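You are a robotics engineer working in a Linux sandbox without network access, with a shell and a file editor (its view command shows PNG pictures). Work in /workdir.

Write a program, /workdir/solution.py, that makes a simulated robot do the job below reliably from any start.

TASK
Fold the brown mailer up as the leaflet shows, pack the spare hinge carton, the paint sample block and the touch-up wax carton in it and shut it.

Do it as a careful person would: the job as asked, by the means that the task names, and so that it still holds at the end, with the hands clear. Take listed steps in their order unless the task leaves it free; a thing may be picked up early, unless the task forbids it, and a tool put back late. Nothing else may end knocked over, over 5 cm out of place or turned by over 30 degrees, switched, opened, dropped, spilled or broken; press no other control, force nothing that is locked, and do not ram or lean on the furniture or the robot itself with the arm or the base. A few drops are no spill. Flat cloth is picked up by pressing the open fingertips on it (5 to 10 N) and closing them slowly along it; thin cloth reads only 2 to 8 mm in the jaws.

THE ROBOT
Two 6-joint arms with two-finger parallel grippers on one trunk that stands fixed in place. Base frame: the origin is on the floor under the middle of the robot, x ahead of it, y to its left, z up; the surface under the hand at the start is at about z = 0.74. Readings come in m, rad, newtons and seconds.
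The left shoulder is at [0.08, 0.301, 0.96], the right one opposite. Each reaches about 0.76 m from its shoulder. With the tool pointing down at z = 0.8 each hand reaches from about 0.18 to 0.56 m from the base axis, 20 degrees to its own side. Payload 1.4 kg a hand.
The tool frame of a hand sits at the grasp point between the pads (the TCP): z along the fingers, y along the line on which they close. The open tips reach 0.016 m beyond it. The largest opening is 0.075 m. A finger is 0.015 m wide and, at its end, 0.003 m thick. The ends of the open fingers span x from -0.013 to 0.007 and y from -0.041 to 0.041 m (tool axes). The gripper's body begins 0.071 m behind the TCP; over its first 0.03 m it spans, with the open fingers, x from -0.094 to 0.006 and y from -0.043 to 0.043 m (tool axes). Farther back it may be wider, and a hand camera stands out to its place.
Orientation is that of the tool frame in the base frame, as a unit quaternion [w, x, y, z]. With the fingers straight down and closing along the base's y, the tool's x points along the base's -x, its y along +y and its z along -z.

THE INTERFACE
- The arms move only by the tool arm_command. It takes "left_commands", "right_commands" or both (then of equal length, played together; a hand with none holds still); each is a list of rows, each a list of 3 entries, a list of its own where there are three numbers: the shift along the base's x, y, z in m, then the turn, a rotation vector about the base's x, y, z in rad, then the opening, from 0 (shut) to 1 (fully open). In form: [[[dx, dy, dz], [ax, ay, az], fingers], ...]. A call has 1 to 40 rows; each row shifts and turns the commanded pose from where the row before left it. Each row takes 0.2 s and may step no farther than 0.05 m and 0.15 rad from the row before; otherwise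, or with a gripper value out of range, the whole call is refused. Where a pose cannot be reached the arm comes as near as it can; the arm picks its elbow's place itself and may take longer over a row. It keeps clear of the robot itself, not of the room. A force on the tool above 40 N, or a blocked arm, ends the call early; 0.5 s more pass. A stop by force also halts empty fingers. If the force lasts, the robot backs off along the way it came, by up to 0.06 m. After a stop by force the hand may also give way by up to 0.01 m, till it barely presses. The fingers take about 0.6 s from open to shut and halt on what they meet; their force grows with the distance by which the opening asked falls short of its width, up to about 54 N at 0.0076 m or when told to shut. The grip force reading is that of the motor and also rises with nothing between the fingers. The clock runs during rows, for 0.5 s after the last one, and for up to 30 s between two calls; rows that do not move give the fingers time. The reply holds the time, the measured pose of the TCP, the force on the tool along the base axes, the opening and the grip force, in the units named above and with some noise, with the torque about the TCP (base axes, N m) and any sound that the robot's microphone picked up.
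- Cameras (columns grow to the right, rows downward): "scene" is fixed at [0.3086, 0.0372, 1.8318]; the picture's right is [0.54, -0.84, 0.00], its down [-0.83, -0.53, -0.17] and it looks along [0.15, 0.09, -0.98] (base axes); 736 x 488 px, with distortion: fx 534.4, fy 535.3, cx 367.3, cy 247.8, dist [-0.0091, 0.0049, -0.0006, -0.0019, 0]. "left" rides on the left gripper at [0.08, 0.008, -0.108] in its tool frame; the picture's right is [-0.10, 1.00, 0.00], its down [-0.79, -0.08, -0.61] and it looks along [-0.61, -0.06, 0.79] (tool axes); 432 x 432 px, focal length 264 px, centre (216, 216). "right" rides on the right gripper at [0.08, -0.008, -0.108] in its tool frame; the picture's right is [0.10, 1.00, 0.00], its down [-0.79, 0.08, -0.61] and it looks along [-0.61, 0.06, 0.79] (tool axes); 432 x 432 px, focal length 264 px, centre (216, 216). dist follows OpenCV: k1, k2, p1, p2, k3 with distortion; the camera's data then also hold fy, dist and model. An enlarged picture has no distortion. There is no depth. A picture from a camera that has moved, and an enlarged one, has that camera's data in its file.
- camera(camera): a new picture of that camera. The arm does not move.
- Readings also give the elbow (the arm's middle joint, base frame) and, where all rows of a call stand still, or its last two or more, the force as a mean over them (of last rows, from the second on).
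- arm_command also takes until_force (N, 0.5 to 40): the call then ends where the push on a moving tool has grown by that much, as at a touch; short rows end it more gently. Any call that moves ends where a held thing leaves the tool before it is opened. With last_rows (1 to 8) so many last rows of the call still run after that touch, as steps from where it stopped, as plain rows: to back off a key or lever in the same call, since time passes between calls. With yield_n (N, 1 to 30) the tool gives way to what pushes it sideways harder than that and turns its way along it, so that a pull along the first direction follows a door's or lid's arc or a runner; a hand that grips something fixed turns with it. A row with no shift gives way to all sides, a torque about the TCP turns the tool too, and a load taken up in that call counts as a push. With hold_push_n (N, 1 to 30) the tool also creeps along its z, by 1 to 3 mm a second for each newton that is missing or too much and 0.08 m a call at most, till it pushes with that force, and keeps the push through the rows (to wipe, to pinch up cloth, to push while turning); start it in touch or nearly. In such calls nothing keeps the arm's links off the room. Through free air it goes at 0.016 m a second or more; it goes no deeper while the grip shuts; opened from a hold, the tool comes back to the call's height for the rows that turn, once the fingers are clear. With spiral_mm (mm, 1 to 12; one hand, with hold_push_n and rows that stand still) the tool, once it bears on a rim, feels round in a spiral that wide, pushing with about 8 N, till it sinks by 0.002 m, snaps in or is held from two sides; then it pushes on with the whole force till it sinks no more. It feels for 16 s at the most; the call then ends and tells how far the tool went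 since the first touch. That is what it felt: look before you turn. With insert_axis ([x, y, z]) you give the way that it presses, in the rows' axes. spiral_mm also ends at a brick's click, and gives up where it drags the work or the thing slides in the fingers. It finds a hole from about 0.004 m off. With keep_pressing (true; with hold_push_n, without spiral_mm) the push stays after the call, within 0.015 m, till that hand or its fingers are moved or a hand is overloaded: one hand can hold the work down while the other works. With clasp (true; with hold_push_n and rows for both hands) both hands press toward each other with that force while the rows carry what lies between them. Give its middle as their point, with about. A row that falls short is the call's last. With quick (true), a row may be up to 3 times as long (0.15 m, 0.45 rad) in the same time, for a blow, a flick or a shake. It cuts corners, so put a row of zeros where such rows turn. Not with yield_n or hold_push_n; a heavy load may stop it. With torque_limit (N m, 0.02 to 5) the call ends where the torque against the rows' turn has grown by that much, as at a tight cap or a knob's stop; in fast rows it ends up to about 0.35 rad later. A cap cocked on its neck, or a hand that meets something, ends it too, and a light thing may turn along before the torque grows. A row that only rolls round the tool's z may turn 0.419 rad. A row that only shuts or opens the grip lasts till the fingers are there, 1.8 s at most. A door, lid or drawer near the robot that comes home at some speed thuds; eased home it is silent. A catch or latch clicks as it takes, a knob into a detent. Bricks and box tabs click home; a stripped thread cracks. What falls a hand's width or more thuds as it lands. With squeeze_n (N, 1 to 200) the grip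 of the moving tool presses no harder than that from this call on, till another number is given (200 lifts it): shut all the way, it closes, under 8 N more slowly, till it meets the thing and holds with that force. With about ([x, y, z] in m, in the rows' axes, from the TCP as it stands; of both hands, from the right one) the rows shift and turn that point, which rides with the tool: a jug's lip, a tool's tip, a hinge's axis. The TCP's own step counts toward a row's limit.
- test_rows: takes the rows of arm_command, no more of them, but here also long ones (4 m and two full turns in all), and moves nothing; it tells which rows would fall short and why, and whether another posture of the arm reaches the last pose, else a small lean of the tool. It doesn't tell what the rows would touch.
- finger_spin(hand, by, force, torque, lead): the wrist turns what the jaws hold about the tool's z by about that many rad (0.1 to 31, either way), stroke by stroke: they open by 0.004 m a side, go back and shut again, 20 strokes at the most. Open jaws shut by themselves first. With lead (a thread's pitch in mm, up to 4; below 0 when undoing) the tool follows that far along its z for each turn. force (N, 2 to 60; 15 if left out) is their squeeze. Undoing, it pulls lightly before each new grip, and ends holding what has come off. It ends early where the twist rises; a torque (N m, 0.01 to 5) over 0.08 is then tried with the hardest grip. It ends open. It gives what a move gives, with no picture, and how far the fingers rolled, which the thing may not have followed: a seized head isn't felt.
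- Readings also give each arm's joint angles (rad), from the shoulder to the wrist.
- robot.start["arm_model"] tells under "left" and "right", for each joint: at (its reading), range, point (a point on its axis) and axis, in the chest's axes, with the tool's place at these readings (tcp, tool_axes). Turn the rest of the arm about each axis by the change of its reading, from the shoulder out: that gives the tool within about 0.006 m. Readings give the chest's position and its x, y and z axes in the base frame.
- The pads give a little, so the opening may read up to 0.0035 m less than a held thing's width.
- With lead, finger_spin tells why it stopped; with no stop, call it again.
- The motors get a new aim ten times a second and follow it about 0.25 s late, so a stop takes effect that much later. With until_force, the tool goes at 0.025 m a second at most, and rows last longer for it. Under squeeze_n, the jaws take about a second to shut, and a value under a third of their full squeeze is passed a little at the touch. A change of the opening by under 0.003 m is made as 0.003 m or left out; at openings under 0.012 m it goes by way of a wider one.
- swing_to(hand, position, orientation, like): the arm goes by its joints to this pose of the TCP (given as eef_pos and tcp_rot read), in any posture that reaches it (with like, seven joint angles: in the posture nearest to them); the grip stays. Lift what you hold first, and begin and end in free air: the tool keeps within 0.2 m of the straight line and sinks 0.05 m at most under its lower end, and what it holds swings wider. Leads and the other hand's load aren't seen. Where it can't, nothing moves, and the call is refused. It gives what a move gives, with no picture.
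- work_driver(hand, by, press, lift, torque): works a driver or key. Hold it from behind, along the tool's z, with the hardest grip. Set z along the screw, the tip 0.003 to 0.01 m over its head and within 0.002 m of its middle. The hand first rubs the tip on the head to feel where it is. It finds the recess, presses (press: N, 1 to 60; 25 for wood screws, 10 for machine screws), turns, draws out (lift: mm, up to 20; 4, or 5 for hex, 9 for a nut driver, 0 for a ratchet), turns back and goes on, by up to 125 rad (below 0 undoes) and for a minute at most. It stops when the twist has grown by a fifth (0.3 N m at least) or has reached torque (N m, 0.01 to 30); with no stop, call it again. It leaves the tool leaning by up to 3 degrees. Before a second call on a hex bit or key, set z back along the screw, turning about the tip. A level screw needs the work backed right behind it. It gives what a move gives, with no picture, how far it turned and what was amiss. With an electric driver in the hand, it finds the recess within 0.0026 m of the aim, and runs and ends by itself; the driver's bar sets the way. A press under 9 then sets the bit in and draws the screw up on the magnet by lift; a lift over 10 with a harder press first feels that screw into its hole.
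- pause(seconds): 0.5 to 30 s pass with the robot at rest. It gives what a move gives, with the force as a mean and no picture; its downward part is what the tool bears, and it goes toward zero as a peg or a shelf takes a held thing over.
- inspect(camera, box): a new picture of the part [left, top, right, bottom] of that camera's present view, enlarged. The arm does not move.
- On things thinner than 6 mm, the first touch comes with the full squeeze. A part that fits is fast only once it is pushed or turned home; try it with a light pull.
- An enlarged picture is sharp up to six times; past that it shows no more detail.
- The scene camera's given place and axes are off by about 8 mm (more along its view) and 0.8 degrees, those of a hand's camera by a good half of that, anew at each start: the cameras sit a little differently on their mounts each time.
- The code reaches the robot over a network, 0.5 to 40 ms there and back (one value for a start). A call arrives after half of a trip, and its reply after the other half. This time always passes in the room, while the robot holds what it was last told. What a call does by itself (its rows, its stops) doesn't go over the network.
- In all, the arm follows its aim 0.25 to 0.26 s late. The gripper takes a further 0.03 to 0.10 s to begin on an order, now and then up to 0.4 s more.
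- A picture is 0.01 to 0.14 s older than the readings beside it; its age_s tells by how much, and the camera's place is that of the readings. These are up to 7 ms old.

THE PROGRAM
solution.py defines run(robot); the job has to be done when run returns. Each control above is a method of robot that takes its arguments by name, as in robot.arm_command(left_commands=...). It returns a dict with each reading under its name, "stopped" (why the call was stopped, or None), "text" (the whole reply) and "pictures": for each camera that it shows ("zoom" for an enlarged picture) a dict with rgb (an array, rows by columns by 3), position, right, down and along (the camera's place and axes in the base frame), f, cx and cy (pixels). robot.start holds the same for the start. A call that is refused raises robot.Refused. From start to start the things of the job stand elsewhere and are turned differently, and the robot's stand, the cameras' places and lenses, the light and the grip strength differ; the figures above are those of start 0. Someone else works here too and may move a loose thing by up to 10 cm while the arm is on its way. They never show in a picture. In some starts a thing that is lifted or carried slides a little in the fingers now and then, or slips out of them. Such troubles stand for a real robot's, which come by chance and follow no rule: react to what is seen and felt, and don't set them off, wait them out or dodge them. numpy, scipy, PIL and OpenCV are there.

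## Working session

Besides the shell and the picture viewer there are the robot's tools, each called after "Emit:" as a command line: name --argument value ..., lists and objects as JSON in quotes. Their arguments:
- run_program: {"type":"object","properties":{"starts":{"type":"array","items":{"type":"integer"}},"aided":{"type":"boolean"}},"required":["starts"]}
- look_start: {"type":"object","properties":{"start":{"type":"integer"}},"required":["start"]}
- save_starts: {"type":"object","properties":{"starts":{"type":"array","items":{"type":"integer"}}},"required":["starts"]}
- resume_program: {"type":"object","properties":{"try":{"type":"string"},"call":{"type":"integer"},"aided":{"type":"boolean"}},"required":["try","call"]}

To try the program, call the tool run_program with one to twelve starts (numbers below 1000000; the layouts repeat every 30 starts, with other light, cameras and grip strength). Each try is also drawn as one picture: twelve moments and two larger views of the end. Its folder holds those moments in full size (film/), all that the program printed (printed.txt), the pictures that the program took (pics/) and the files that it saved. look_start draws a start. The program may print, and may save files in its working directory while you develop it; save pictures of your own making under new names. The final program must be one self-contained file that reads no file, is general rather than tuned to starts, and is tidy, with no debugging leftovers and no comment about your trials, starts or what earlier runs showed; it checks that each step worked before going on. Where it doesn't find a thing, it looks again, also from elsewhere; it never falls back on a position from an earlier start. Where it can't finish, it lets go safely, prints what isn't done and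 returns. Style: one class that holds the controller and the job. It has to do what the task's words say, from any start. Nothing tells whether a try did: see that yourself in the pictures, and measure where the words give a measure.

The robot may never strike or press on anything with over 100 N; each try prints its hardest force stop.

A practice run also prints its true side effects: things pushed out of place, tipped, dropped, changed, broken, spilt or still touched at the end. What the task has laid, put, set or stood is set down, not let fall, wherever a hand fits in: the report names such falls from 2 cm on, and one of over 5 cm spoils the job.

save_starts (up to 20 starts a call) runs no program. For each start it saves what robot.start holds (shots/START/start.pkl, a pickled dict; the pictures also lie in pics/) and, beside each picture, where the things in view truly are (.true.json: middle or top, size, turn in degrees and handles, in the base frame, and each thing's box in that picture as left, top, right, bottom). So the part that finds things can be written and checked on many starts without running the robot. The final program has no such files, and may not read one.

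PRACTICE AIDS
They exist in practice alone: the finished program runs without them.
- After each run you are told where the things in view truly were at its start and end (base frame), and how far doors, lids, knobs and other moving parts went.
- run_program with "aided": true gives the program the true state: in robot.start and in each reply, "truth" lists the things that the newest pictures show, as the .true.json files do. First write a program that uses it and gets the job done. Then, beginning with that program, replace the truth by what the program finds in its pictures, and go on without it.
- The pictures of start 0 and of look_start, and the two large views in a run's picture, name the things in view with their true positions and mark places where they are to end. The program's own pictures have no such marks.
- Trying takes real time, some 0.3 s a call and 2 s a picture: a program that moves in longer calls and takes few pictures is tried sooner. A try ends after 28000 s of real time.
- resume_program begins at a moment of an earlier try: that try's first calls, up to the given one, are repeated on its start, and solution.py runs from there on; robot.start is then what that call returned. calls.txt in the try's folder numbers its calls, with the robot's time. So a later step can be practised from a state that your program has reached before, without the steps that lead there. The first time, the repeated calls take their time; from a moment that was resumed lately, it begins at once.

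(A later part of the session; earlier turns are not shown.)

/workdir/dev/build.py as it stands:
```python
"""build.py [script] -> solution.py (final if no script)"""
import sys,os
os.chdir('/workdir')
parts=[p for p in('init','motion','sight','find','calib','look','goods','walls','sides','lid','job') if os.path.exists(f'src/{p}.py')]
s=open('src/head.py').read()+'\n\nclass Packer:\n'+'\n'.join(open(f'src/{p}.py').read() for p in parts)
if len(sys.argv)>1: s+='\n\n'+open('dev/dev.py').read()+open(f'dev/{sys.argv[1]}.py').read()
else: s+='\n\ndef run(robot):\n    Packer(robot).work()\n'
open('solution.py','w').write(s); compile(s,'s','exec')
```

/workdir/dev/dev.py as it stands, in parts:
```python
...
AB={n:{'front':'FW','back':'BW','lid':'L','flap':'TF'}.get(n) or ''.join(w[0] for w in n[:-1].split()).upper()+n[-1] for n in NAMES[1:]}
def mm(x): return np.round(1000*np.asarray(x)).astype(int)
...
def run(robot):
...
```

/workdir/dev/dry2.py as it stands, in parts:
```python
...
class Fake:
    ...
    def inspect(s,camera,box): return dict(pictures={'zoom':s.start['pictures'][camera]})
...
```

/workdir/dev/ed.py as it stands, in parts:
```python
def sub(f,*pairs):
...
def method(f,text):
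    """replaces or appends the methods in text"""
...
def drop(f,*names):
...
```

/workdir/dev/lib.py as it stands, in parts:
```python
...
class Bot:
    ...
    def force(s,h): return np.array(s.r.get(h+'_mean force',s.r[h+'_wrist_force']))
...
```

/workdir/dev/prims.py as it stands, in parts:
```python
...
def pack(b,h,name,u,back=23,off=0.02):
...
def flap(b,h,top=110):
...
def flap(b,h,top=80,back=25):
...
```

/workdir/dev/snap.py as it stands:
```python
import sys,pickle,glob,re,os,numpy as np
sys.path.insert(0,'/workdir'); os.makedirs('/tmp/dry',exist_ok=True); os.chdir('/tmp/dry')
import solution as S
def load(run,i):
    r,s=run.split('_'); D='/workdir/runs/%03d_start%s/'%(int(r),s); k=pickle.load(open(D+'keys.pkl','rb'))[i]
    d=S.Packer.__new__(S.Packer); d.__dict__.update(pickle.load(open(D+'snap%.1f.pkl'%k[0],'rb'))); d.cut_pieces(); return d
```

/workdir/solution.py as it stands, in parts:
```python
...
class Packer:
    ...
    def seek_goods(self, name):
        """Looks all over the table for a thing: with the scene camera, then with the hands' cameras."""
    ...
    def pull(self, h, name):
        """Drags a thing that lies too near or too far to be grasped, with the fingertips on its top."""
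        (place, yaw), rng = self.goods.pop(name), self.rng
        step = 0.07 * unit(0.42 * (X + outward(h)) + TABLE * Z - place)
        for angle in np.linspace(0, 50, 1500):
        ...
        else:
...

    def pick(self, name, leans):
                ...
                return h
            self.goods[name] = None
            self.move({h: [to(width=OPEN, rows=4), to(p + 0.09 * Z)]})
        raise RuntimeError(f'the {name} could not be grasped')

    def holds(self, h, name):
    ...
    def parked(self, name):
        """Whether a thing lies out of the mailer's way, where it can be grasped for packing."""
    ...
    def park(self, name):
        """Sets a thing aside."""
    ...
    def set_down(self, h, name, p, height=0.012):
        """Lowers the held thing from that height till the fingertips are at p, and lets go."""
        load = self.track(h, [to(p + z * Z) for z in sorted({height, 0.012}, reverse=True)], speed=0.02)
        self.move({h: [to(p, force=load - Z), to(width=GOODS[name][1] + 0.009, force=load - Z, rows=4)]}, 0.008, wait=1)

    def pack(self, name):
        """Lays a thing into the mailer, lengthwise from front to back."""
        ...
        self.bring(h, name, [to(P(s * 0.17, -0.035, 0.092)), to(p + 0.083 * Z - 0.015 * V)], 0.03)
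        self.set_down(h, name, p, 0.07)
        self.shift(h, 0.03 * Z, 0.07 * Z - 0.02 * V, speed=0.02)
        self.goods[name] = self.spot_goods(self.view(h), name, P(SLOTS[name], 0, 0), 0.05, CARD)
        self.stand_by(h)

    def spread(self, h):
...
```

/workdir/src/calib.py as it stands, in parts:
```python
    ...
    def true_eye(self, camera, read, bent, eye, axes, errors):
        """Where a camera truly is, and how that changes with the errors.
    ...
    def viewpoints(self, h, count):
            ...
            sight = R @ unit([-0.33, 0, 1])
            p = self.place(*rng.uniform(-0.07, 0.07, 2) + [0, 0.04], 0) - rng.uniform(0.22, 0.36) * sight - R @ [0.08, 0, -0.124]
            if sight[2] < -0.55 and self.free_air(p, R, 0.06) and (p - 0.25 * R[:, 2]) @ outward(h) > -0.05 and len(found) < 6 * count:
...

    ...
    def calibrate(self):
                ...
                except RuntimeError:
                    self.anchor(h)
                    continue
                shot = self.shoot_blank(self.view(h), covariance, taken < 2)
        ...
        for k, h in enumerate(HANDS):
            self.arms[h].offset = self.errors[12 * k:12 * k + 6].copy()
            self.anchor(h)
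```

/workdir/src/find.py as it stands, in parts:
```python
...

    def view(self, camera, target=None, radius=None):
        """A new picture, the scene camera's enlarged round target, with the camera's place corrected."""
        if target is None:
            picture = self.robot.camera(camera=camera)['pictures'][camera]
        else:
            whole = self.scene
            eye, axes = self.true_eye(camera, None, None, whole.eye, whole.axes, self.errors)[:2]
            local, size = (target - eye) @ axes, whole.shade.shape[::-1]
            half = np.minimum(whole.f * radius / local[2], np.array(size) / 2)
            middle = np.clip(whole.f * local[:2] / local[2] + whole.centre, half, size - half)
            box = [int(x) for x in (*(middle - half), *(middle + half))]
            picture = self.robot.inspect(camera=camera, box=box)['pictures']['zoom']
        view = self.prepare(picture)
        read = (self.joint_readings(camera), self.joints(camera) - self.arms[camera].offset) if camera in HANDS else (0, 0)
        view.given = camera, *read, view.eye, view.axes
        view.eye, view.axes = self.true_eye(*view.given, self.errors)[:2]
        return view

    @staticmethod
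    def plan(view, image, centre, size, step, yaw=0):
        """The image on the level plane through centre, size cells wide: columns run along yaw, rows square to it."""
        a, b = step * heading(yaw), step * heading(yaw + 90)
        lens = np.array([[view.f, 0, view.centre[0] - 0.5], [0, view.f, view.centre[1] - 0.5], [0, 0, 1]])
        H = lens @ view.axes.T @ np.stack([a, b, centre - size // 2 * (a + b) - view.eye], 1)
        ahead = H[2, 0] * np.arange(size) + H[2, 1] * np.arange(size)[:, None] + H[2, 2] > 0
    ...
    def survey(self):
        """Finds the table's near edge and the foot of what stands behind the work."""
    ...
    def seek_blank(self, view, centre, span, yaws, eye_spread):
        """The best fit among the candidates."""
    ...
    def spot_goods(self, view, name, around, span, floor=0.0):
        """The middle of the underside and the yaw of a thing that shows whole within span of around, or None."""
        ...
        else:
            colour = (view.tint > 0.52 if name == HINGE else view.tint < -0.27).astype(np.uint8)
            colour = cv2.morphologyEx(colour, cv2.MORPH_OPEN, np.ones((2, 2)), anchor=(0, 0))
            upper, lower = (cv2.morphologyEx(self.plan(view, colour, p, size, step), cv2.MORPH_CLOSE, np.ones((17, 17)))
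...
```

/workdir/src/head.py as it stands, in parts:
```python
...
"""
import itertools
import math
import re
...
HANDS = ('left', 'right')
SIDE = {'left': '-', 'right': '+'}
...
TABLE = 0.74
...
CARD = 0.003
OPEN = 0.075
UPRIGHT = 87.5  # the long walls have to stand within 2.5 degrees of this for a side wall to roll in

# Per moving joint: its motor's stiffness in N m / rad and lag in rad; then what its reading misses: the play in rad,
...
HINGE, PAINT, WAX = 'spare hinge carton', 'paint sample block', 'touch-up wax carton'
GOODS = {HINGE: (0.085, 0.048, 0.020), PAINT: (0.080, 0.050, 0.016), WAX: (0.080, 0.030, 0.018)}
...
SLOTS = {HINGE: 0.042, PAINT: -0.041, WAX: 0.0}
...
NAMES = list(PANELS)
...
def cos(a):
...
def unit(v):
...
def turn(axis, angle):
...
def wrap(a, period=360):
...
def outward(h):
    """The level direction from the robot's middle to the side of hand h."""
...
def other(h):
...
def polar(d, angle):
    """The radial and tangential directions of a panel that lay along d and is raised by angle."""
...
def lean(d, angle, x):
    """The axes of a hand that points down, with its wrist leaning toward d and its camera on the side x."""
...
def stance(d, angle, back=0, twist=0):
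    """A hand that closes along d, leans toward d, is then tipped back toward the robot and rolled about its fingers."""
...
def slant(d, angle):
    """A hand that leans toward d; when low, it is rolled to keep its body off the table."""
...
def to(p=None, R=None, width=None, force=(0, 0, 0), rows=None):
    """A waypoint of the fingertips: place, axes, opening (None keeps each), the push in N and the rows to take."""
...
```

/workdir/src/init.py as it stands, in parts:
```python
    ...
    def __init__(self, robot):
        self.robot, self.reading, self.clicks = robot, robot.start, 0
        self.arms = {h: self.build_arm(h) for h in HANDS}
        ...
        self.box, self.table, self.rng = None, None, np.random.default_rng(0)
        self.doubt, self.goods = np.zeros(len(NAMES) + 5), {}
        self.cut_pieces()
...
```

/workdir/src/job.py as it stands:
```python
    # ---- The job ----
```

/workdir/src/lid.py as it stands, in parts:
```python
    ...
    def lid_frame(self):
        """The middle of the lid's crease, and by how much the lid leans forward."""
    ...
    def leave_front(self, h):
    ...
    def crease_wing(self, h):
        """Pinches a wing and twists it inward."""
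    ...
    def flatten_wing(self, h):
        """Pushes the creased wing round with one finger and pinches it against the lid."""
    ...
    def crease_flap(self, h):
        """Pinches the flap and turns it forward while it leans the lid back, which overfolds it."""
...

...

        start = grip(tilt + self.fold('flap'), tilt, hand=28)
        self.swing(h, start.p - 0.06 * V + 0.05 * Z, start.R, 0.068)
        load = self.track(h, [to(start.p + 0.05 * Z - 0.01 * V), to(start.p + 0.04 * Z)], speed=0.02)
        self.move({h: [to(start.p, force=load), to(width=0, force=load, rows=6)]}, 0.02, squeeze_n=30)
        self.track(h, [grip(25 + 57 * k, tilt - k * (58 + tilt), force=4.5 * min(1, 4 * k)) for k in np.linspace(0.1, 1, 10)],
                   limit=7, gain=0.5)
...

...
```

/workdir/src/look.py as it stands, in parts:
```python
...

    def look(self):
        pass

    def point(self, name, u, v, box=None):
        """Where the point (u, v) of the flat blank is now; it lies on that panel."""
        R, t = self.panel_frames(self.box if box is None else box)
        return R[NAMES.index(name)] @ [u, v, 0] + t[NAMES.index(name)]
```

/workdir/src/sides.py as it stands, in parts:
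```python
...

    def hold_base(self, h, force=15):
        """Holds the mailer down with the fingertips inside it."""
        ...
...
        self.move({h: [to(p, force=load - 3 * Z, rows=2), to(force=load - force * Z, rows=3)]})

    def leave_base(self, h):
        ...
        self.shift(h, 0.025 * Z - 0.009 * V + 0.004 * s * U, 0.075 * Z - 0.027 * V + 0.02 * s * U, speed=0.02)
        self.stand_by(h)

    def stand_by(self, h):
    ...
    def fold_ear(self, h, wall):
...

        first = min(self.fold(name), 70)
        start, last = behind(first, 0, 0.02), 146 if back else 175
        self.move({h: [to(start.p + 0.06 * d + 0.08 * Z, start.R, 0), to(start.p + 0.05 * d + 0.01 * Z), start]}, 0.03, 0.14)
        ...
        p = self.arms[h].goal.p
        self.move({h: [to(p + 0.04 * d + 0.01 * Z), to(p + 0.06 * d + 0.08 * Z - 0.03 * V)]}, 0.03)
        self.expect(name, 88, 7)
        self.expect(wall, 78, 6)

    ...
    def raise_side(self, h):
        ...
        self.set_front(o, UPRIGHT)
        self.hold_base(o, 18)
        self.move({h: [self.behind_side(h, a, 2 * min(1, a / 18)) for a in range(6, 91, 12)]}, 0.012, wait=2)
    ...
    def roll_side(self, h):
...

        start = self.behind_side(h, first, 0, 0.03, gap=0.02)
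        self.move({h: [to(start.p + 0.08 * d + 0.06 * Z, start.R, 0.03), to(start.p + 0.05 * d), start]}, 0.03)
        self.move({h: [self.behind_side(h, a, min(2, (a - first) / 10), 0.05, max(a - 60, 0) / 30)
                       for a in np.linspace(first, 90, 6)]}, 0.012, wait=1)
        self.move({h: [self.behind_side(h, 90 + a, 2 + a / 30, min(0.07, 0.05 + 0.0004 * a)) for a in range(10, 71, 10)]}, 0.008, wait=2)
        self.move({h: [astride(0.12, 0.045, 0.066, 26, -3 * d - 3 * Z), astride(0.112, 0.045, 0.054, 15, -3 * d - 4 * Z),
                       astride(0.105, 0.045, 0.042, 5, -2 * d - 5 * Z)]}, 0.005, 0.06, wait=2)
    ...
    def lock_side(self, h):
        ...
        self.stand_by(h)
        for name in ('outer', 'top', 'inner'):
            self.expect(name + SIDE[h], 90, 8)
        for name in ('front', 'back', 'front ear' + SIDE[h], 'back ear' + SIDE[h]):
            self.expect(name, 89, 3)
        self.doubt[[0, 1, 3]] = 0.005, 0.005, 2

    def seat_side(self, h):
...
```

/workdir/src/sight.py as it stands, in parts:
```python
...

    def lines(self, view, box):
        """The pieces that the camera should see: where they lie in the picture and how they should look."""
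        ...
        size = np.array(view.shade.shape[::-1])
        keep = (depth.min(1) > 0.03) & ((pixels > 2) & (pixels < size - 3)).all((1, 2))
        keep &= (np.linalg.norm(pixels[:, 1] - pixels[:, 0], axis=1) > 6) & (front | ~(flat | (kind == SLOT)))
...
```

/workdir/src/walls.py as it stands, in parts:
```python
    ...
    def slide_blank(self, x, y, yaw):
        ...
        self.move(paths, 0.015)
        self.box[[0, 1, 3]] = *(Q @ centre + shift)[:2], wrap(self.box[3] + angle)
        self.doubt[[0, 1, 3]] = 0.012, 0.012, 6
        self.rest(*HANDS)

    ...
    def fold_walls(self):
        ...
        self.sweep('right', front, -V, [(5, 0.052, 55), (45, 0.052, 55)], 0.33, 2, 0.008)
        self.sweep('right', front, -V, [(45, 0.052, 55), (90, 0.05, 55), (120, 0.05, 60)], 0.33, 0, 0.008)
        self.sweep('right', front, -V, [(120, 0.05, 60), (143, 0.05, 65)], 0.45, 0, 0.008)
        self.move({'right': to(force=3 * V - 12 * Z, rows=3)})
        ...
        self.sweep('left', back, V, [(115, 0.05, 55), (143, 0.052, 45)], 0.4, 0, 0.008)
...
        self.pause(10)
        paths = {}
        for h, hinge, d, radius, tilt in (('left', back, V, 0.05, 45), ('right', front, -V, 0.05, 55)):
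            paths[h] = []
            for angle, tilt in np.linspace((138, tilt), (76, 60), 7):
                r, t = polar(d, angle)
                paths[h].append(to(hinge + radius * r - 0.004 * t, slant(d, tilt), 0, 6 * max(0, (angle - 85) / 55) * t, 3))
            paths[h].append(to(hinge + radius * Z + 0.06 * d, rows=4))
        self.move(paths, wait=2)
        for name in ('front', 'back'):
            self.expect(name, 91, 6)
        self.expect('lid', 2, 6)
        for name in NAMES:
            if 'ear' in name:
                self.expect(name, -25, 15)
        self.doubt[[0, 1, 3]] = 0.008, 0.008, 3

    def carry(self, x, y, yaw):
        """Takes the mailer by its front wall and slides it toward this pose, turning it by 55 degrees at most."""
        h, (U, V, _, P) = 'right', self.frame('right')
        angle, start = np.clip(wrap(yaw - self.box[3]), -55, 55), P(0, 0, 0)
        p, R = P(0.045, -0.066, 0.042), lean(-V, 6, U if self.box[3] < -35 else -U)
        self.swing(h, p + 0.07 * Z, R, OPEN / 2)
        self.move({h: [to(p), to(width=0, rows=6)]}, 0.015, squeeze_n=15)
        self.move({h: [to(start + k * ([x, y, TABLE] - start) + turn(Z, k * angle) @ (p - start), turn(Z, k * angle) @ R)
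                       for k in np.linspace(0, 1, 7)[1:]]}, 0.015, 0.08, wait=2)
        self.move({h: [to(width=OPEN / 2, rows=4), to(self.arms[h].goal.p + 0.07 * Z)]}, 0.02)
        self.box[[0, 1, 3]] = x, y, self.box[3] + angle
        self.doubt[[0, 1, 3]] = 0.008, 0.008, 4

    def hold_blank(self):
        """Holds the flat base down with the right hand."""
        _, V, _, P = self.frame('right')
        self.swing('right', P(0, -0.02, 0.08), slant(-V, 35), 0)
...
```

```bash
cd /workdir; cat > /tmp/e.py <<'EOF'
import sys; sys.path.insert(0,'dev')
from ed import *
method('look','''
    def look(self):
        """Updates the mailer's state from new pictures of all cameras."""
        flat = self.fold('front') < 30
        self.update([self.view('scene', self.place(0, 0.07 if flat else 0.03, 0.03), 0.28 if flat else 0.22),
                     *(self.view(h) for h in HANDS)])

    def match(self, views, box, doubt):
        """The fit of the mailer's state to the scene camera's view and the hands' views."""
        unsure = np.flatnonzero(doubt)
        eyes = [[0.0004] * 3 + [0.0003] * 3] + [[0.0015] * 3 + [0.006] * 3] * (len(views) - 1)
        spread = np.diag(np.r_[doubt[unsure], np.ravel(eyes)])
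        box_spread = np.zeros((len(box), len(spread)))
        box_spread[unsure] = spread[:len(unsure)]
        return self.fit(views, box, box_spread, np.split(spread[len(unsure):], len(views)))

    def support(self, views, box, k):
        """How well the pictures show the edges of panel k and of what it carries."""
        total = 0
        for view in views:
            lines = self.lines(view, box, self.carries[self.owner, k] > 0)
            if len(lines.piece):
                total += np.log(gaussian_filter1d(self.evidence(view, lines, 10), 1.5, axis=1)[:, 10]).sum()
        return total

    def update(self, views):
        floor = np.array([0.002, 0.002, 0, 0.7, 0, 0] + [1.5 if abs(a) > 3 else 0.3 for a in self.box[6:]])
        doubt = np.maximum(self.doubt, floor)
        fit = self.match(views, self.box, doubt)
        box = fit.box.copy()
        for k in np.flatnonzero(self.doubt[6:] >= 5) + 1:
            angles = np.arange(-45, 176, 2.0)
            gains = [self.support(fit.views, np.r_[box[:5 + k], a, box[6 + k:]], k) for a in angles]
            gains = gains - np.minimum(((angles - self.box[5 + k]) / doubt[5 + k]) ** 2 / 2, 6)
            box[5 + k] = angles[np.argmax(gains)]
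        fit = self.match(views, box, np.minimum(doubt, np.maximum(floor, np.r_[floor[:6], [3] * (len(box) - 6)])))
        self.box, self.doubt, self.score = fit.box, 0 * doubt, fit.score
''')
sub('sight',"def lines(self, view, box):","def lines(self, view, box, wanted=True):","keep = (depth.min(1) > 0.03)","keep = wanted & (depth.min(1) > 0.03)")
EOF
python3 /tmp/e.py; python3 dev/build.py n4; cat > dev/lk.py <<'EOF'
"""lk.py RUN_START [from [to]]: offline look vs truth"""
import sys,json,time; sys.path.insert(0,'/workdir/dev')
from snap import *
import cv2
def looks(run):
    r,s=run.split('_'); D='/workdir/runs/%03d_start%s/'%(int(r),s)
    data=pickle.load(open(D+'data.pkl','rb')); names=sorted(os.path.basename(f)[:-4] for f in glob.glob(D+'pics/*.png'))
    names=sorted(names,key=lambda n:int(n.split('_')[0])); tr=[names[i:i+3] for i in range(len(names)-2) if [n.split('_')[1] for n in names[i:i+3]]==['zoom','left','right'] and int(names[i+2].split('_')[0])-int(names[i].split('_')[0])==2]
    for e,t in zip(data[::-1],tr[::-1]): e['files']=[D+'pics/'+n for n in t]
    return data
def views(d,e):
    out=[]
    for v,f in zip(e['views'],e['files']):
        p=json.load(open(f+'.json')); p['rgb']=cv2.imread(f+'.png')[...,::-1]; w=d.prepare(p); assert np.linalg.norm(w.eye-v['eye'])<0.08
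        w.eye,w.axes,w.rgb=v['eye'],v['axes'],p['rgb']; out.append(w)
    return out
def draw(d,vs,box,true=None,size=480):
    out=[]
    for v in vs:
        k=size/v.rgb.shape[0]; im=cv2.resize(np.ascontiguousarray(v.rgb[...,::-1]),None,fx=k,fy=k); im=np.clip(im*(110/np.median(im)),0,255).astype(np.uint8)
        for b,c in((true,(0,255,0)),(box,(0,0,255))):
            if b is not None:
                for a,q in d.lines(v,b).pixels*k*16: cv2.line(im,tuple((a-8).astype(int)),tuple((q-8).astype(int)),c,1,cv2.LINE_AA,4)
        out.append(im)
    return np.hstack(out)
def diff(b,t,tol=1.5):
    return '%d,%d/%.1f '%(*S.mm(b[:2]-t[:2]),S.wrap(b[3]-t[3]))+' '.join('%s=%.0f(%.0f)'%(S.AB[n],b[6+i],t[6+i]) for i,n in enumerate(S.NAMES[1:]) if abs(b[6+i]-t[6+i])>(tol if i<2 else 2.5*tol))
if __name__=='__main__':
    d=load('119_1',0); a=sys.argv+['0','99'][len(sys.argv)-2:]; D=looks(a[1]); last=None
    for i,e in enumerate(D):
        if not int(a[2])<=i<=int(a[3]): continue
        d.box,d.doubt=e['box'].copy(),e['doubt'].copy()
        if last is not None: same=(e['box']==D[i-1]['true']); d.box[same]=last[same]
        vs=views(d,e); t=time.time(); d.update(vs); last=d.box.copy()
        print(i,e['where'][:8],'s%.0f %.0fs'%(d.score,time.time()-t),diff(d.box,e['true']))
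        if os.environ.get('P'): cv2.imwrite('/tmp/a.png',draw(d,vs,d.box,e['true'] if os.environ['P']=='2' else None))
EOF
python3 dev/lk.py 119_20 & python3 dev/lk.py 120_1 > /tmp/o2; wait; cat /tmp/o2
```

```text
0 park_all s198 1s 0,0/-0.0 
1 to_A s210 1s 1,0/-0.6 
2 to_A s205 0s 1,0/-0.1 
3 to_A s-183 0s -55,-21/44.5 
4 to_A s192 0s 1,-1/-0.6 
5 to_A s193 1s 0,0/-0.7 
6 to_A s192 0s 0,0/-0.8 
7 to_A s190 1s 0,0/-0.5 
8 to_A s190 1s 0,0/-0.6 
9 s_bent s270 1s 0,0/-0.6 
10 s_bent s379 2s 1,0/-1.0 
11 s_walls s161 5s 0,0/-0.2 
12 to_B s130 1s 0,0/-0.8 
13 to_B s110 0s 1,0/-0.1 
14 ears s460 3s 1,1/-0.2 
15 ears s495 3s 1,0/-0.2 
16 square s272 2s 2,0/-0.9 
17 square s183 1s 2,0/-0.8 BW=88(85) L=-2(2)
18 square s192 0s 2,0/-0.8 BW=88(85)
19 square s197 1s 2,0/-0.9 
20 square s197 1s 2,0/-0.8 
21 square s187 1s 1,0/-0.9 
22 square s190 0s 1,0/-0.9 
23 square s188 1s 1,0/-0.9 
24 square s189 0s 1,0/-0.9 
0 square s266 2s 0,-1/-0.6 
1 square s182 1s 0,-1/-0.6 BW=88(86)
2 side s411 2s 1,0/-0.3 FE+=94(90) BE+=94(90) T+=98(82) I+=89(98)
3 side s425 1s 0,0/-0.1 FE+=95(90) BE+=94(90) T+=99(93)
4 side s229 3s 1,0/-0.2 FE+=94(90) BE+=94(90) T+=99(93)
5 side s423 2s -1,0/-0.4 T-=95(80) I-=90(99) FE+=94(90) BE+=94(90) T+=99(93)
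6 side s398 1s -1,1/-0.4 FE-=85(90) FE+=94(90) BE+=94(90) T+=100(93)
7 s_packed s356 0s -1,1/-0.5 FE+=94(90) BE+=94(90) T+=100(93)
8 s_packed s359 1s -1,1/-0.4 FE-=86(90) FE+=94(90) BE+=94(90) T+=100(93)
9 s_packed s349 0s -1,1/0.0 FW=91(89) FE-=86(90) FE+=94(90) BE+=94(90) T+=100(93)
10 s_wings s208 1s 0,1/-0.1 BE-=85(90) BE+=94(90) T+=101(93)
11 s_wings s171 2s 1,1/-0.5 FE-=86(90) BE-=85(90) T-=97(93) BE+=95(90) T+=101(93)
12 s_wings s187 2s 0,0/-0.4 FE-=85(90) BE+=94(90) T+=101(93)
13 s_wings s205 0s 0,0/-0.5 BE+=95(90) T+=100(93)
14 s_wings s169 2s 0,1/-0.1 BE-=86(90) O-=94(90) FE+=94(90) BE+=95(90) T+=100(93)
15 s_wings s183 2s 0,1/-0.1 BE-=86(90) O-=96(90) FE+=94(90) BE+=95(90) T+=100(93)
16 s_flap s198 2s 0,0/-0.1 BE-=86(90) O-=97(90) T-=97(93) FE+=94(90) BE+=94(90) T+=99(93)
17 s_shut s188 2s 2,1/-0.7 BW=94(91) TF=160(132) BE-=85(90) O-=98(90) T-=98(93) FE+=93(90) BE+=95(90) T+=99(93)
18 s_shut s285 2s 0,1/0.4 BE-=85(90) T-=98(93) FE+=94(90) BE+=95(90) T+=99(93)
```

```bash
cd /workdir; P=2 python3 dev/lk.py 119_20 17 17
```

```text
17 square s182 0s 2,0/-0.8 BW=88(85) L=-2(2)
```

View /tmp/a.png

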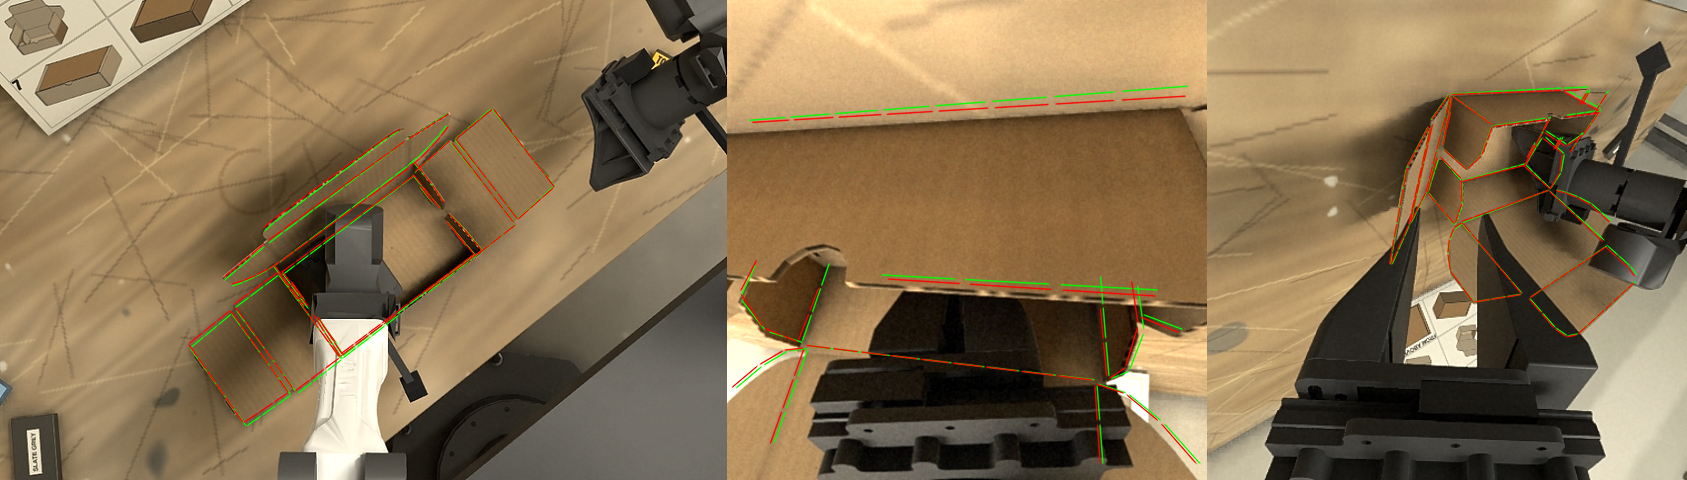

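```bash
cd /workdir; cat > /tmp/e.py <<'EOF'
import sys; sys.path.insert(0,'dev')
from ed import *
method('find','''
    def view(self, camera, target=None, radius=None):
        """A new picture, enlarged round target if that is given, with the camera's place corrected."""
        if target is None:
            picture = self.robot.camera(camera=camera)['pictures'][camera]
        else:
            whole = self.view(camera) if camera in HANDS else self.scene
            eye, axes = (whole.eye, whole.axes) if camera in HANDS else self.true_eye(camera, 0, 0, whole.eye, whole.axes, self.errors)[:2]
            local, size = (target - eye) @ axes, whole.shade.shape[::-1]
            half = np.minimum(whole.f * radius / local[2], np.array(size) / 2)
            middle = np.clip(whole.f * local[:2] / local[2] + whole.centre, half, size - half)
            box = [int(x) for x in (*(middle - half), *(middle + half))]
            picture = self.robot.inspect(camera=camera, box=box)['pictures']['zoom']
        view = self.prepare(picture)
        read = (self.joint_readings(camera), self.joints(camera) - self.arms[camera].offset) if camera in HANDS else (0, 0)
        view.given = camera, *read, view.eye, view.axes
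        view.eye, view.axes = self.true_eye(*view.given, self.errors)[:2]
        return view

    @staticmethod
    def coloured(view, name):
        """Where a picture has the colour of that thing: blue, yellow or grey."""
        return {HINGE: view.tint > 0.52, WAX: view.tint < -0.27, PAINT: (view.tint > 0.2) & (view.tint < 0.52)}[name].astype(np.uint8)
''')
sub('find',"""            colour = (view.tint > 0.52 if name == HINGE else view.tint < -0.27).astype(np.uint8)
            colour = cv2.morphologyEx(colour,""","""            colour = cv2.morphologyEx(self.coloured(view, name),""")
method('look','''
    def watches(self, h):
        """Whether a hand is off the mailer, with its camera on it."""
        goal = self.arms[h].goal
        ray = self.place(0, 0.03, 0.03) - goal.p - goal.R @ EYE
        return not goal.force.any() and 0.15 < np.linalg.norm(ray) < 0.55 and unit(ray) @ goal.R @ SIGHT > cos(45)

    def look(self, *closer):
        """Updates the mailer's state from new pictures, and seeks it afresh if it is not where it was left."""
        flat = self.fold('front') < 30
        scene = self.view('scene', self.place(0, 0.07 if flat else 0.03, 0.03), 0.3 if flat else 0.22)
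        views = [scene, *(closer or [self.view(h) for h in HANDS if self.watches(h)])]
        if self.doubt[3] > 5:
            yaws = self.box[3] + np.arange(-74, 75, 2.0)
            self.box[:4] = self.seek_blank(scene, self.place(0, 0, CARD), 0.12, yaws, np.diag([0.005] * 6)).box[:4]
            self.doubt[3] = 3
        fit = self.follow(views, self.box)
        if fit.score < 40:
            scene = self.view('scene', self.place(0, 0.03, 0.03), 0.36)
            starts = [np.r_[self.box[:4] + [x, y, 0, yaw], self.box[4:]]
                      for x, y, yaw in itertools.product(np.arange(-3, 4) * 0.035, np.arange(-3, 4) * 0.035, (0, -14, 14))]
            doubt = np.maximum(self.doubt, np.r_[0.012, 0.012, 0, 5, np.zeros(len(NAMES) + 1)])
            best = max((self.match([scene], box, doubt) for box in starts), key=lambda f: f.score)
            fit = max(fit, self.follow([scene, *views[1:]], best.box), key=lambda f: f.score)
        if fit.score < 20:
            raise RuntimeError('the mailer is not seen')
        self.box, self.doubt = fit.box, 0 * self.doubt
        return views

    def follow(self, views, expected):
        """The fit nearest to the expected state; panels in much doubt are tried at all angles."""
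        least = np.r_[0.002, 0.002, 0, 0.7, 0, 0, np.where(np.abs(expected[6:]) > 3, 1.5, 0.3) * self.loose[1:]]
        doubt = np.maximum(self.doubt, least)
        fit = self.match(views, expected, doubt)
        if fit.score == 0:
            return fit
        box, angles = fit.box.copy(), np.arange(-45, 176, 2.0)
        for k in np.flatnonzero(self.doubt[6:] >= 5) + 1:
            gains = [self.support(fit.views, np.r_[box[:5 + k], a, box[6 + k:]], k) for a in angles]
            box[5 + k] = angles[np.argmax(gains - np.minimum(((angles - expected[5 + k]) / doubt[5 + k]) ** 2 / 2, 8))]
        return self.match(views, box, np.r_[least[:6], np.minimum(doubt[6:], 3)])

    def peek(self, h):
        """Looks at the ends of the long walls from the side of hand h."""
        U, V, s, P = self.frame(h)
        R = stance(s * U, 43, -3)
        self.move({h: to(P(s * 0.27, -0.07, 0.26) - R @ EYE, R, 0)}, 0.04, 0.14, wait=2)
        for name in ('front', 'back', 'lid'):
            self.doubt[5 + NAMES.index(name)] = max(self.doubt[5 + NAMES.index(name)], 3)
        self.look(self.view(h, P(s * 0.085, 0.005, 0.05), 0.11))
        self.stand_by(h)
''')
drop('look','update')
sub('head',"OPEN = 0.075\n","OPEN = 0.075\nEYE, SIGHT = np.array([0.08, 0, -0.124]), np.array([-0.44, 0, 0.9])  # a hand's camera from its fingertips, and its clear view\n")
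sub('calib',"R @ [0.08, 0, -0.124]","R @ EYE")
sub('init',"self.doubt, self.goods = np.zeros(len(NAMES) + 5), {}","self.doubt, self.loose, self.goods = np.zeros(len(NAMES) + 5), np.ones(len(NAMES)), {}")
sub('walls',"""        self.sweep('right', front, -V, [(45, 0.052, 55), (90, 0.05, 55), (120, 0.05, 60)], 0.33, 0, 0.008)
""","""        self.expect('front', 48, 10)
        self.look()
        if self.fold('front') < 25:
            raise RuntimeError('the finger missed the front wall')
        self.sweep('right', front, -V, [(45, 0.052, 55), (90, 0.05, 55), (120, 0.05, 60)], 0.33, 0, 0.008)
""","""        self.move({'left': to(force=-24 * Z - 6 * V, rows=6), 'right': to(R=slant(-V, 55), force=-17 * Z + 6 * V)}, wait=5)
        self.pause(10)
        paths = {}
        for h, hinge, d, radius, tilt in (('left', back, V, 0.05, 45), ('right', front, -V, 0.05, 55)):
            paths[h] = []
            for angle, tilt in np.linspace((138, tilt), (76, 60), 7):
                r, t = polar(d, angle)
                paths[h].append(to(hinge + radius * r - 0.004 * t, slant(d, tilt), 0, 6 * max(0, (angle - 85) / 55) * t, 3))
            paths[h].append(to(hinge + radius * Z + 0.06 * d, rows=4))
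        self.move(paths, wait=2)
        for name in ('front', 'back'):
            self.expect(name, 91, 6)
        self.expect('lid', 2, 6)
        for name in NAMES:
            if 'ear' in name:
                self.expect(name, -25, 15)
        self.doubt[[0, 1, 3]] = 0.008, 0.008, 3
""","""        self.press_walls(19, 24)

    def wall_paths(self):
        \"\"\"For both hands, the way from beside the upright long walls to where these are overfolded.\"\"\"
        (_, V, _, P), paths = self.frame('left'), {}
        for h, d, last in (('left', V, 45), ('right', -V, 55)):
            hinge = P(-0.035, 0, CARD / 2) + 0.0615 * d
            paths[h] = [to(hinge + 0.05 * Z + 0.06 * d, slant(d, 60), 0, rows=4)]
            for angle, tilt in np.linspace((76, 60), (138, last), 7):
                r, t = polar(d, angle)
                paths[h].append(to(hinge + 0.05 * r - 0.004 * t, slant(d, tilt), 0, 6 * max(0, (angle - 85) / 55) * t, 3))
        return paths

    def press_walls(self, front, back):
        \"\"\"Presses on the overfolded long walls with these forces, and lets them rise together.\"\"\"
        V = self.frame('left')[1]
        self.move({'left': to(force=-back * Z - 6 * V, rows=6), 'right': to(R=slant(-V, 55), force=-front * Z + 6 * V)}, wait=5)
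        self.pause(10)
        self.move({h: path[::-1] for h, path in self.wall_paths().items()}, wait=2)
        for name in NAMES:
            if name in ('front', 'back'):
                self.expect(name, 91, 6)
            elif 'ear' in name:
                self.expect(name, -25, 15)
        self.expect('lid', 0, 4)
        self.doubt[[0, 1, 3]] = 0.008, 0.008, 3

    def refold_walls(self):
        \"\"\"Overfolds the long walls once more, and harder on one that has sprung back too far.\"\"\"
        paths = self.wall_paths()
        for h, path in paths.items():
            self.swing(h, path[0].p + 0.05 * outward(h) + 0.05 * Z, path[0].R, 0)
        self.move(paths)
        self.press_walls(*(force + np.clip(90 - self.fold(name), 0, 6) for name, force in (('front', 19), ('back', 24))))
""","""        self.box[[0, 1, 3]] = *(Q @ centre + shift)[:2], wrap(self.box[3] + angle)
        self.doubt[[0, 1, 3]] = 0.012, 0.012, 6
""","""        self.box[[0, 1, 3]] = *(Q @ centre + shift)[:2], wrap(self.box[3] + angle)
        self.doubt[[0, 1, 3]] = 0.005, 0.005, 30
""")
sub('sides',"""        start = self.behind_side(h, first, 0, 0.03, gap=0.02)
        self.move({h: [to(start.p + 0.08 * d + 0.06 * Z, start.R, 0.03), to(start.p + 0.05 * d), start]}, 0.03)
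        self.move({h: [self.behind_side(h, a, min(2, (a - first) / 10), 0.05, max(a - 60, 0) / 30)
                       for a in np.linspace(first, 90, 6)]}, 0.012, wait=1)
        self.move({h: [self.behind_side(h, 90 + a, 2 + a / 30, min(0.07, 0.05 + 0.0004 * a)) for a in range(10, 71, 10)]}, 0.008, wait=2)
""","""        if self.fold('top' + SIDE[h]) + self.fold('inner' + SIDE[h]) < 45:
            start = self.behind_side(h, first, 0, 0.03, gap=0.02)
            self.move({h: [to(start.p + 0.08 * d + 0.06 * Z, start.R, 0.03), to(start.p + 0.05 * d), start]}, 0.03)
            self.move({h: [self.behind_side(h, a, min(2, (a - first) / 10), 0.05, max(a - 60, 0) / 30)
                           for a in np.linspace(first, 90, 6)]}, 0.012, wait=1)
            self.move({h: [self.behind_side(h, 90 + a, 2 + a / 30, min(0.07, 0.05 + 0.0004 * a))
                           for a in range(10, 71, 10)]}, 0.008, wait=2)
        else:
            self.move({h: [astride(0.21, 0.07, 0.07, 50, 0 * d), astride(0.17, 0.035, 0.07, 50, 0 * d)]})
            self.move({h: astride(0.13, 0.042, 0.07, 44, -3 * d)}, 0.006)
""","""        for name in ('outer', 'top', 'inner'):
            self.expect(name + SIDE[h], 90, 8)
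        for name in ('front', 'back', 'front ear' + SIDE[h], 'back ear' + SIDE[h]):
            self.expect(name, 89, 3)
        self.doubt[[0, 1, 3]] = 0.005, 0.005, 2
""","""        for name, angle, doubt in (('outer', 90, 6), ('top', 85, 4), ('inner', 95, 8), ('front ear', 90, 2), ('back ear', 90, 2)):
            self.expect(name + SIDE[h], angle, doubt)
        for name in ('front', 'back'):
            self.expect(name, 88, 3)
        self.doubt[[0, 1, 3]] = 0.006, 0.006, 3
""","start, last = behind(first, 0, 0.02), 146 if back else 175","start, last = behind(first, 0, 0.02), 175 if not back else 154 if first > 60 else 146")
sub('goods',"""        self.goods[name] = self.spot_goods(self.view(h), name, P(SLOTS[name], 0, 0), 0.05, CARD)
        self.stand_by(h)
""","""        self.stand_by(h)
""","        self.set_down(h, name, p, 0.07)\n","        self.set_down(h, name, p, 0.07)\n        self.doubt[[0, 1, 3]] = 0.004, 0.004, 2\n")
method('goods','''
    def packed(self, name):
        """Whether a thing is seen inside the mailer."""
        length, width, height = GOODS[name]
        for camera in ('scene', *HANDS):
            if camera in HANDS:
                U, V, s, P = self.frame(camera)
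                R = stance(s * U, 25, 5)
                self.move({camera: to(P(s * 0.11, -0.1, 0.3) - R @ EYE, R)}, 0.04, 0.14, wait=2)
            view = self.view(camera, self.place(0, 0, height), 0.13)
            if camera in HANDS:
                self.stand_by(camera)
            inside = self.plan(view, self.coloured(view, name), self.place(0, 0, CARD + height), 181, 0.001, self.box[3])[35:146]
            if cv2.morphologyEx((inside > 0.5).astype(np.uint8), cv2.MORPH_OPEN, np.ones((5, 5))).sum() > 0.2e6 * length * width:
                return True
        return False
''')
sub('lid',"""        start = grip(tilt + self.fold('flap'), tilt, hand=28)
""","""        first = max(25, tilt + self.fold('flap'))
        start = grip(tilt + self.fold('flap'), tilt, hand=first + 3)
""","grip(25 + 57 * k,","grip(first + (82 - first) * k,")
open('src/job.py','w').write('''    # ---- The job ----

    def ensure(self, what, done, action, tries=3):
        """Repeats an action till it is seen to have had its effect."""
        for _ in range(tries):
            if done():
                return
            try:
                action()
            except (RuntimeError, self.robot.Refused) as trouble:
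                print(f'Trying to {what}: {trouble}')
                self.retreat()
            if self.calibrated:
                self.look()
        if not done():
            raise RuntimeError(f'could not {what}')

    def retreat(self):
        """Puts down or lets go of what the hands hold, draws them back along their fingers and takes them aside."""
        for h in HANDS:
            self.take_pose(h)
        for h in sorted(HANDS, key=lambda h: -self.tip(h)[2]):
            steps = [lambda g: to(width=min(OPEN, g.width + 0.012), rows=4), lambda g: to(g.p - 0.07 * g.R[:, 2]),
                     lambda g: to(np.r_[g.p[:2], max(g.p[2], TABLE + 0.12)]), lambda g: to(g.p + 0.1 * outward(h))]
            if self.carried and self.holds(h, self.carried):
                with contextlib.suppress(RuntimeError, self.robot.Refused):
                    self.move({h: to(np.r_[self.arms[h].goal.p[:2], TABLE + 0.006])}, 0.004, until_force=8)
                self.take_pose(h)
            for step in steps:
                try:
                    self.move({h: step(self.arms[h].goal)}, 0.02, squeeze_n=200)
                except (RuntimeError, self.robot.Refused):
                    self.take_pose(h)
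        self.carried = None
        for h in HANDS:
            with contextlib.suppress(RuntimeError, self.robot.Refused):
                self.anchor(h)
                self.rest(h)
        if self.calibrated:
            self.doubt = np.maximum(self.doubt, np.r_[0.008, 0.008, 0, 4, 0, 0, 10 * self.loose[1:]])

    def lies_at(self, x, y, yaw, slack):
        return np.linalg.norm(self.box[:2] - [x, y]) < slack and abs(wrap(self.box[3] - yaw)) < 330 * slack

    def get_ready(self):
        """Calibrates on the flat mailer and sets the things aside."""
        for h in HANDS:
            self.anchor(h)
        self.rest(*HANDS)
        self.survey()
        self.ensure('find the mailer', lambda: self.calibrated, self.calibrate)
        for name in GOODS:
            self.goods[name] = self.seek_goods(name)
        for name in sorted(GOODS, key=lambda n: -abs(self.goods[n][0][1])):
            self.ensure(f'set the {name} aside', lambda: self.parked(name), lambda: self.park(name), 6)
        self.rest(*HANDS)

    def raise_walls(self):
        """Lays the blank with its lid to the left, and folds the front and the back wall up."""
        pose = max(self.table.near + 0.11, min(0.43, self.table.far - 0.255)), -0.07, 0

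        def laid(action, slack=0.04):
            if not self.lies_at(*pose, slack):
                self.rest(*HANDS)
            self.ensure('lay the blank straight', lambda: self.lies_at(*pose, slack), lambda: self.slide_blank(*pose), 14)
            action()

        def fold():
            if min(self.fold('front'), self.fold('back')) > 50:
                return self.refold_walls()
            self.ensure('lift the lid', lambda: self.fold('lid') + self.fold('back') > 4.5, lambda: laid(self.pry_lid), 4)
            self.ensure('bend the back wall', lambda: self.fold('back') > 4, lambda: laid(self.bend_back))
            laid(self.fold_walls)

        laid(lambda: None, 0.015)
        self.ensure('fold the long walls', lambda: min(self.fold('front'), self.fold('back')) > UPRIGHT - 1, fold, 4)
        self.rest(*HANDS)

    def face_mailer(self, slack=0.03):
        """Brings the mailer in front of the robot, with the lid on the far side, and the hands beside it."""
        pose = max(0.405, self.table.near + 0.075), 0, -90
        self.ensure('turn the mailer', lambda: self.lies_at(*pose, slack), lambda: self.carry(*pose), 5)
        for h in HANDS:
            if not self.arms[h].goal.force.any() and np.linalg.norm(self.arms[h].goal.p - self.post(h)[0]) > 0.03:
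                self.swing(h, *self.post(h))

    def held(self, h, hold):
        """Has hand h hold the mailer, unless it does already."""
        if not self.arms[h].goal.force.any():
            self.face_mailer()
            hold(h)

    def fold_ears(self):
        self.face_mailer(0.012)
        for h in HANDS[::-1]:
            for wall in ('back', 'front'):
                self.ensure(f'fold the {h} {wall} ear', lambda: self.fold(f'{wall} ear{SIDE[h]}') > 83,
                            lambda: (self.held(other(h), self.hold_base), self.fold_ear(h, wall)))
            if self.arms[other(h)].goal.force.any():
                self.leave_base(other(h))

    def square_walls(self, h):
        """Stands the long walls where neither they nor their ears are in the way of the side wall."""
        aims = {'front': UPRIGHT, 'back': UPRIGHT + 1}
        for _ in range(6):
            self.peek(h)
            wall = next((w for w in aims if abs(self.fold(w) - UPRIGHT) > 1.7), None)
            if wall is None:
                return
            if wall == 'back':
                self.set_back(h, aims[wall])
            else:
                self.leave_base(other(h))
                self.grip_front(other(h))
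                self.set_front(other(h), aims[wall])
                self.hold_base(other(h))
            self.peek(h)
            aims[wall] = np.clip(aims[wall] + 0.6 * (UPRIGHT - self.fold(wall)), 83, 94)

    def stands(self, h):
        """Whether the double wall on the side of hand h stands by itself."""
        outer, top, inner = (self.fold(name + SIDE[h]) for name in ('outer', 'top', 'inner'))
        return outer > 82 and outer + top + inner > 255

    def fold_sides(self):
        for h in HANDS[::-1]:
            def roll():
                self.ensure(f'raise the {h} side', lambda: self.fold('outer' + SIDE[h]) > 22,
                            lambda: (self.face_mailer(), self.raise_side(h)))
                self.held(other(h), self.hold_base)
                if not self.stands(other(h)):
                    self.square_walls(h)
                self.roll_side(h)
                self.leave_base(other(h))
                self.lock_side(h)

            clicks = self.clicks
            self.ensure(f'roll the {h} side in', lambda: self.stands(h), roll, 4)
            for _ in range(3):
                self.seat_side(h)
                self.look()
                if self.clicks > clicks:
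                    break
            for name in ('outer', 'top', 'inner', 'front ear', 'back ear'):
                self.expect(name + SIDE[h], 90, 0)
                self.loose[NAMES.index(name + SIDE[h])] = 0

    def pack_goods(self):
        for name in GOODS:
            self.face_mailer()
            if name == WAX:
                self.spread('right')
            self.ensure(f'pack the {name}', lambda: not self.goods[name] and self.packed(name),
                        lambda: (self.face_mailer(), self.pack(name)), 5)

    def fold_lid(self):
        """Folds the wings and the flap."""
        for h in HANDS:
            def wing():
                self.held(other(h), self.hold_front)
                self.look()
                if self.fold('wing' + SIDE[h]) < 35:
                    self.crease_wing(h)
                    self.look()
                self.flatten_wing(h)

            self.ensure(f'fold the {h} wing', lambda: self.fold('wing' + SIDE[h]) > 80, wing)
            if h == 'left' and self.arms['right'].goal.force.any():
                self.leave_front('right')
        self.ensure('fold the flap', lambda: self.fold('flap') > 68,
                    lambda: (self.held('left', self.hold_front), self.crease_flap('right')))

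    def shut_lid(self):
        def shut():
            self.held('left', self.hold_front)
            self.lower_lid('right')
            self.look()
            self.press_lid('left')

        self.ensure('shut the lid', lambda: self.lid_frame()[1] > 86, shut)

    def work(self):
        steps = [('getting ready', self.get_ready), ('the long walls', self.raise_walls), ('the ears', self.fold_ears),
                 ('the side walls', self.fold_sides), ('packing', self.pack_goods), ('the wings and the flap', self.fold_lid),
                 ('shutting the lid', self.shut_lid)]
        try:
            while steps:
                steps[0][1]()
                steps.pop(0)
            self.rest(*HANDS)
            print('The mailer is folded, packed and shut.')
        except (RuntimeError, self.robot.Refused) as trouble:
            self.retreat()
            print(f'Stopped: {trouble}. Not done:', ', '.join(name for name, _ in steps))
''')
sub('head',"import itertools\n","import contextlib\nimport itertools\n")
sub('init',"self.robot, self.reading, self.clicks = robot, robot.start, 0","self.robot, self.reading = robot, robot.start\n        self.clicks, self.calibrated, self.carried = 0, False, None")
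sub('calib',"""            self.anchor(h)
        self.stand""" if 0 else """            self.arms[h].offset = self.errors[12 * k:12 * k + 6].copy()
            self.anchor(h)""","""            self.arms[h].offset = self.errors[12 * k:12 * k + 6].copy()
            self.anchor(h)
        self.calibrated = True""")
sub('goods',"""        self.goods[name] = None
        self.move({h: path}, speed)""","""        self.goods[name], self.carried = None, name
        self.move({h: path}, speed)""","""force=load - Z, rows=4)]}, 0.008, wait=1)
""","""force=load - Z, rows=4)]}, 0.008, wait=1)
        self.carried = None
""","""        (place, yaw), rng = self.goods.pop(name), self.rng
""","""        (place, yaw), rng = self.goods[name], self.rng
        self.goods[name] = None
""")
sub('sides',"def hold_base(self, h, force=15):","def hold_base(self, h):","load - force * Z","load - 17 * Z","self.hold_base(o, 18)","self.hold_base(o)",
"""to(p + 0.06 * d + 0.08 * Z - 0.03 * V)]}, 0.03)
""","""to(p + 0.06 * d + 0.08 * Z - 0.03 * V)]}, 0.03)
        self.stand_by(h)
""")
method('walls','''
    def carry(self, x, y, yaw):
        """Takes the mailer by its front wall and slides it toward this pose, turning it by 55 degrees at most."""
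        h, (U, V, _, P) = 'right', self.frame('right')
        angle, start = np.clip(wrap(yaw - self.box[3]), -55, 55), P(0, 0, 0)
        p, R = P(0.045, -0.064, 0.042), lean(-V, 3, U if self.box[3] < -35 else -U)
        self.swing(h, p + 0.07 * Z, R, OPEN / 2)
        self.move({h: [to(p), to(width=0, rows=6)]}, 0.015, squeeze_n=15)
        self.move({h: [to(start + k * ([x, y, TABLE] - start) + turn(Z, k * angle) @ (p - start), turn(Z, k * angle) @ R)
                       for k in np.linspace(0, 1, 7)[1:]]}, 0.015, 0.08, wait=2)
        self.move({h: [to(width=OPEN / 2, rows=4), to(self.arms[h].goal.p + 0.07 * Z)]}, 0.02)
        self.box[[0, 1, 3]] = x, y, self.box[3] + angle
        self.doubt[[0, 1, 3]] = 0.008, 0.008, 4
        self.expect('back', self.fold('back'), 4)
        self.rest(h)
''')
EOF
python3 /tmp/e.py; grep -n "def hold_base" -A10 src/sides.py | head -12; cat dev/build.py
```

```text
3:    def hold_base(self, h):
4-        """Holds the mailer down with the fingertips inside it."""
5-        U, V, s, P = self.frame(h)
6-        p = P(s * 0.042, -0.012, CARD)
7-        self.swing(h, p - 0.036 * V + 0.1 * Z + 0.012 * s * U, stance(s * U, 14, 20), 0)
8-        load = self.track(h, [to(p + 0.025 * Z - 0.009 * V + 0.004 * s * U), to(p + 0.006 * Z - 0.002 * V, rows=3)], level=True, speed=0.02)
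9-        self.move({h: [to(p, force=load - 3 * Z, rows=2), to(force=load - 17 * Z, rows=3)]})
10-
11-    def leave_base(self, h):
12-        U, V, s, _ = self.frame(h)
13-        self.shift(h, 0.025 * Z - 0.009 * V + 0.004 * s * U, 0.075 * Z - 0.027 * V + 0.02 * s * U, speed=0.02)
"""build.py [script] -> solution.py (final if no script)"""
import sys,os
os.chdir('/workdir')
parts=[p for p in('init','motion','sight','find','calib','look','goods','walls','sides','lid','job') if os.path.exists(f'src/{p}.py')]
s=open('src/head.py').read()+'\n\nclass Packer:\n'+'\n'.join(open(f'src/{p}.py').read() for p in parts)
if len(sys.argv)>1: s+='\n\n'+open('dev/dev.py').read()+open(f'dev/{sys.argv[1]}.py').read()
else: s+='\n\ndef run(robot):\n    Packer(robot).work()\n'
open('solution.py','w').write(s); compile(s,'s','exec')
```

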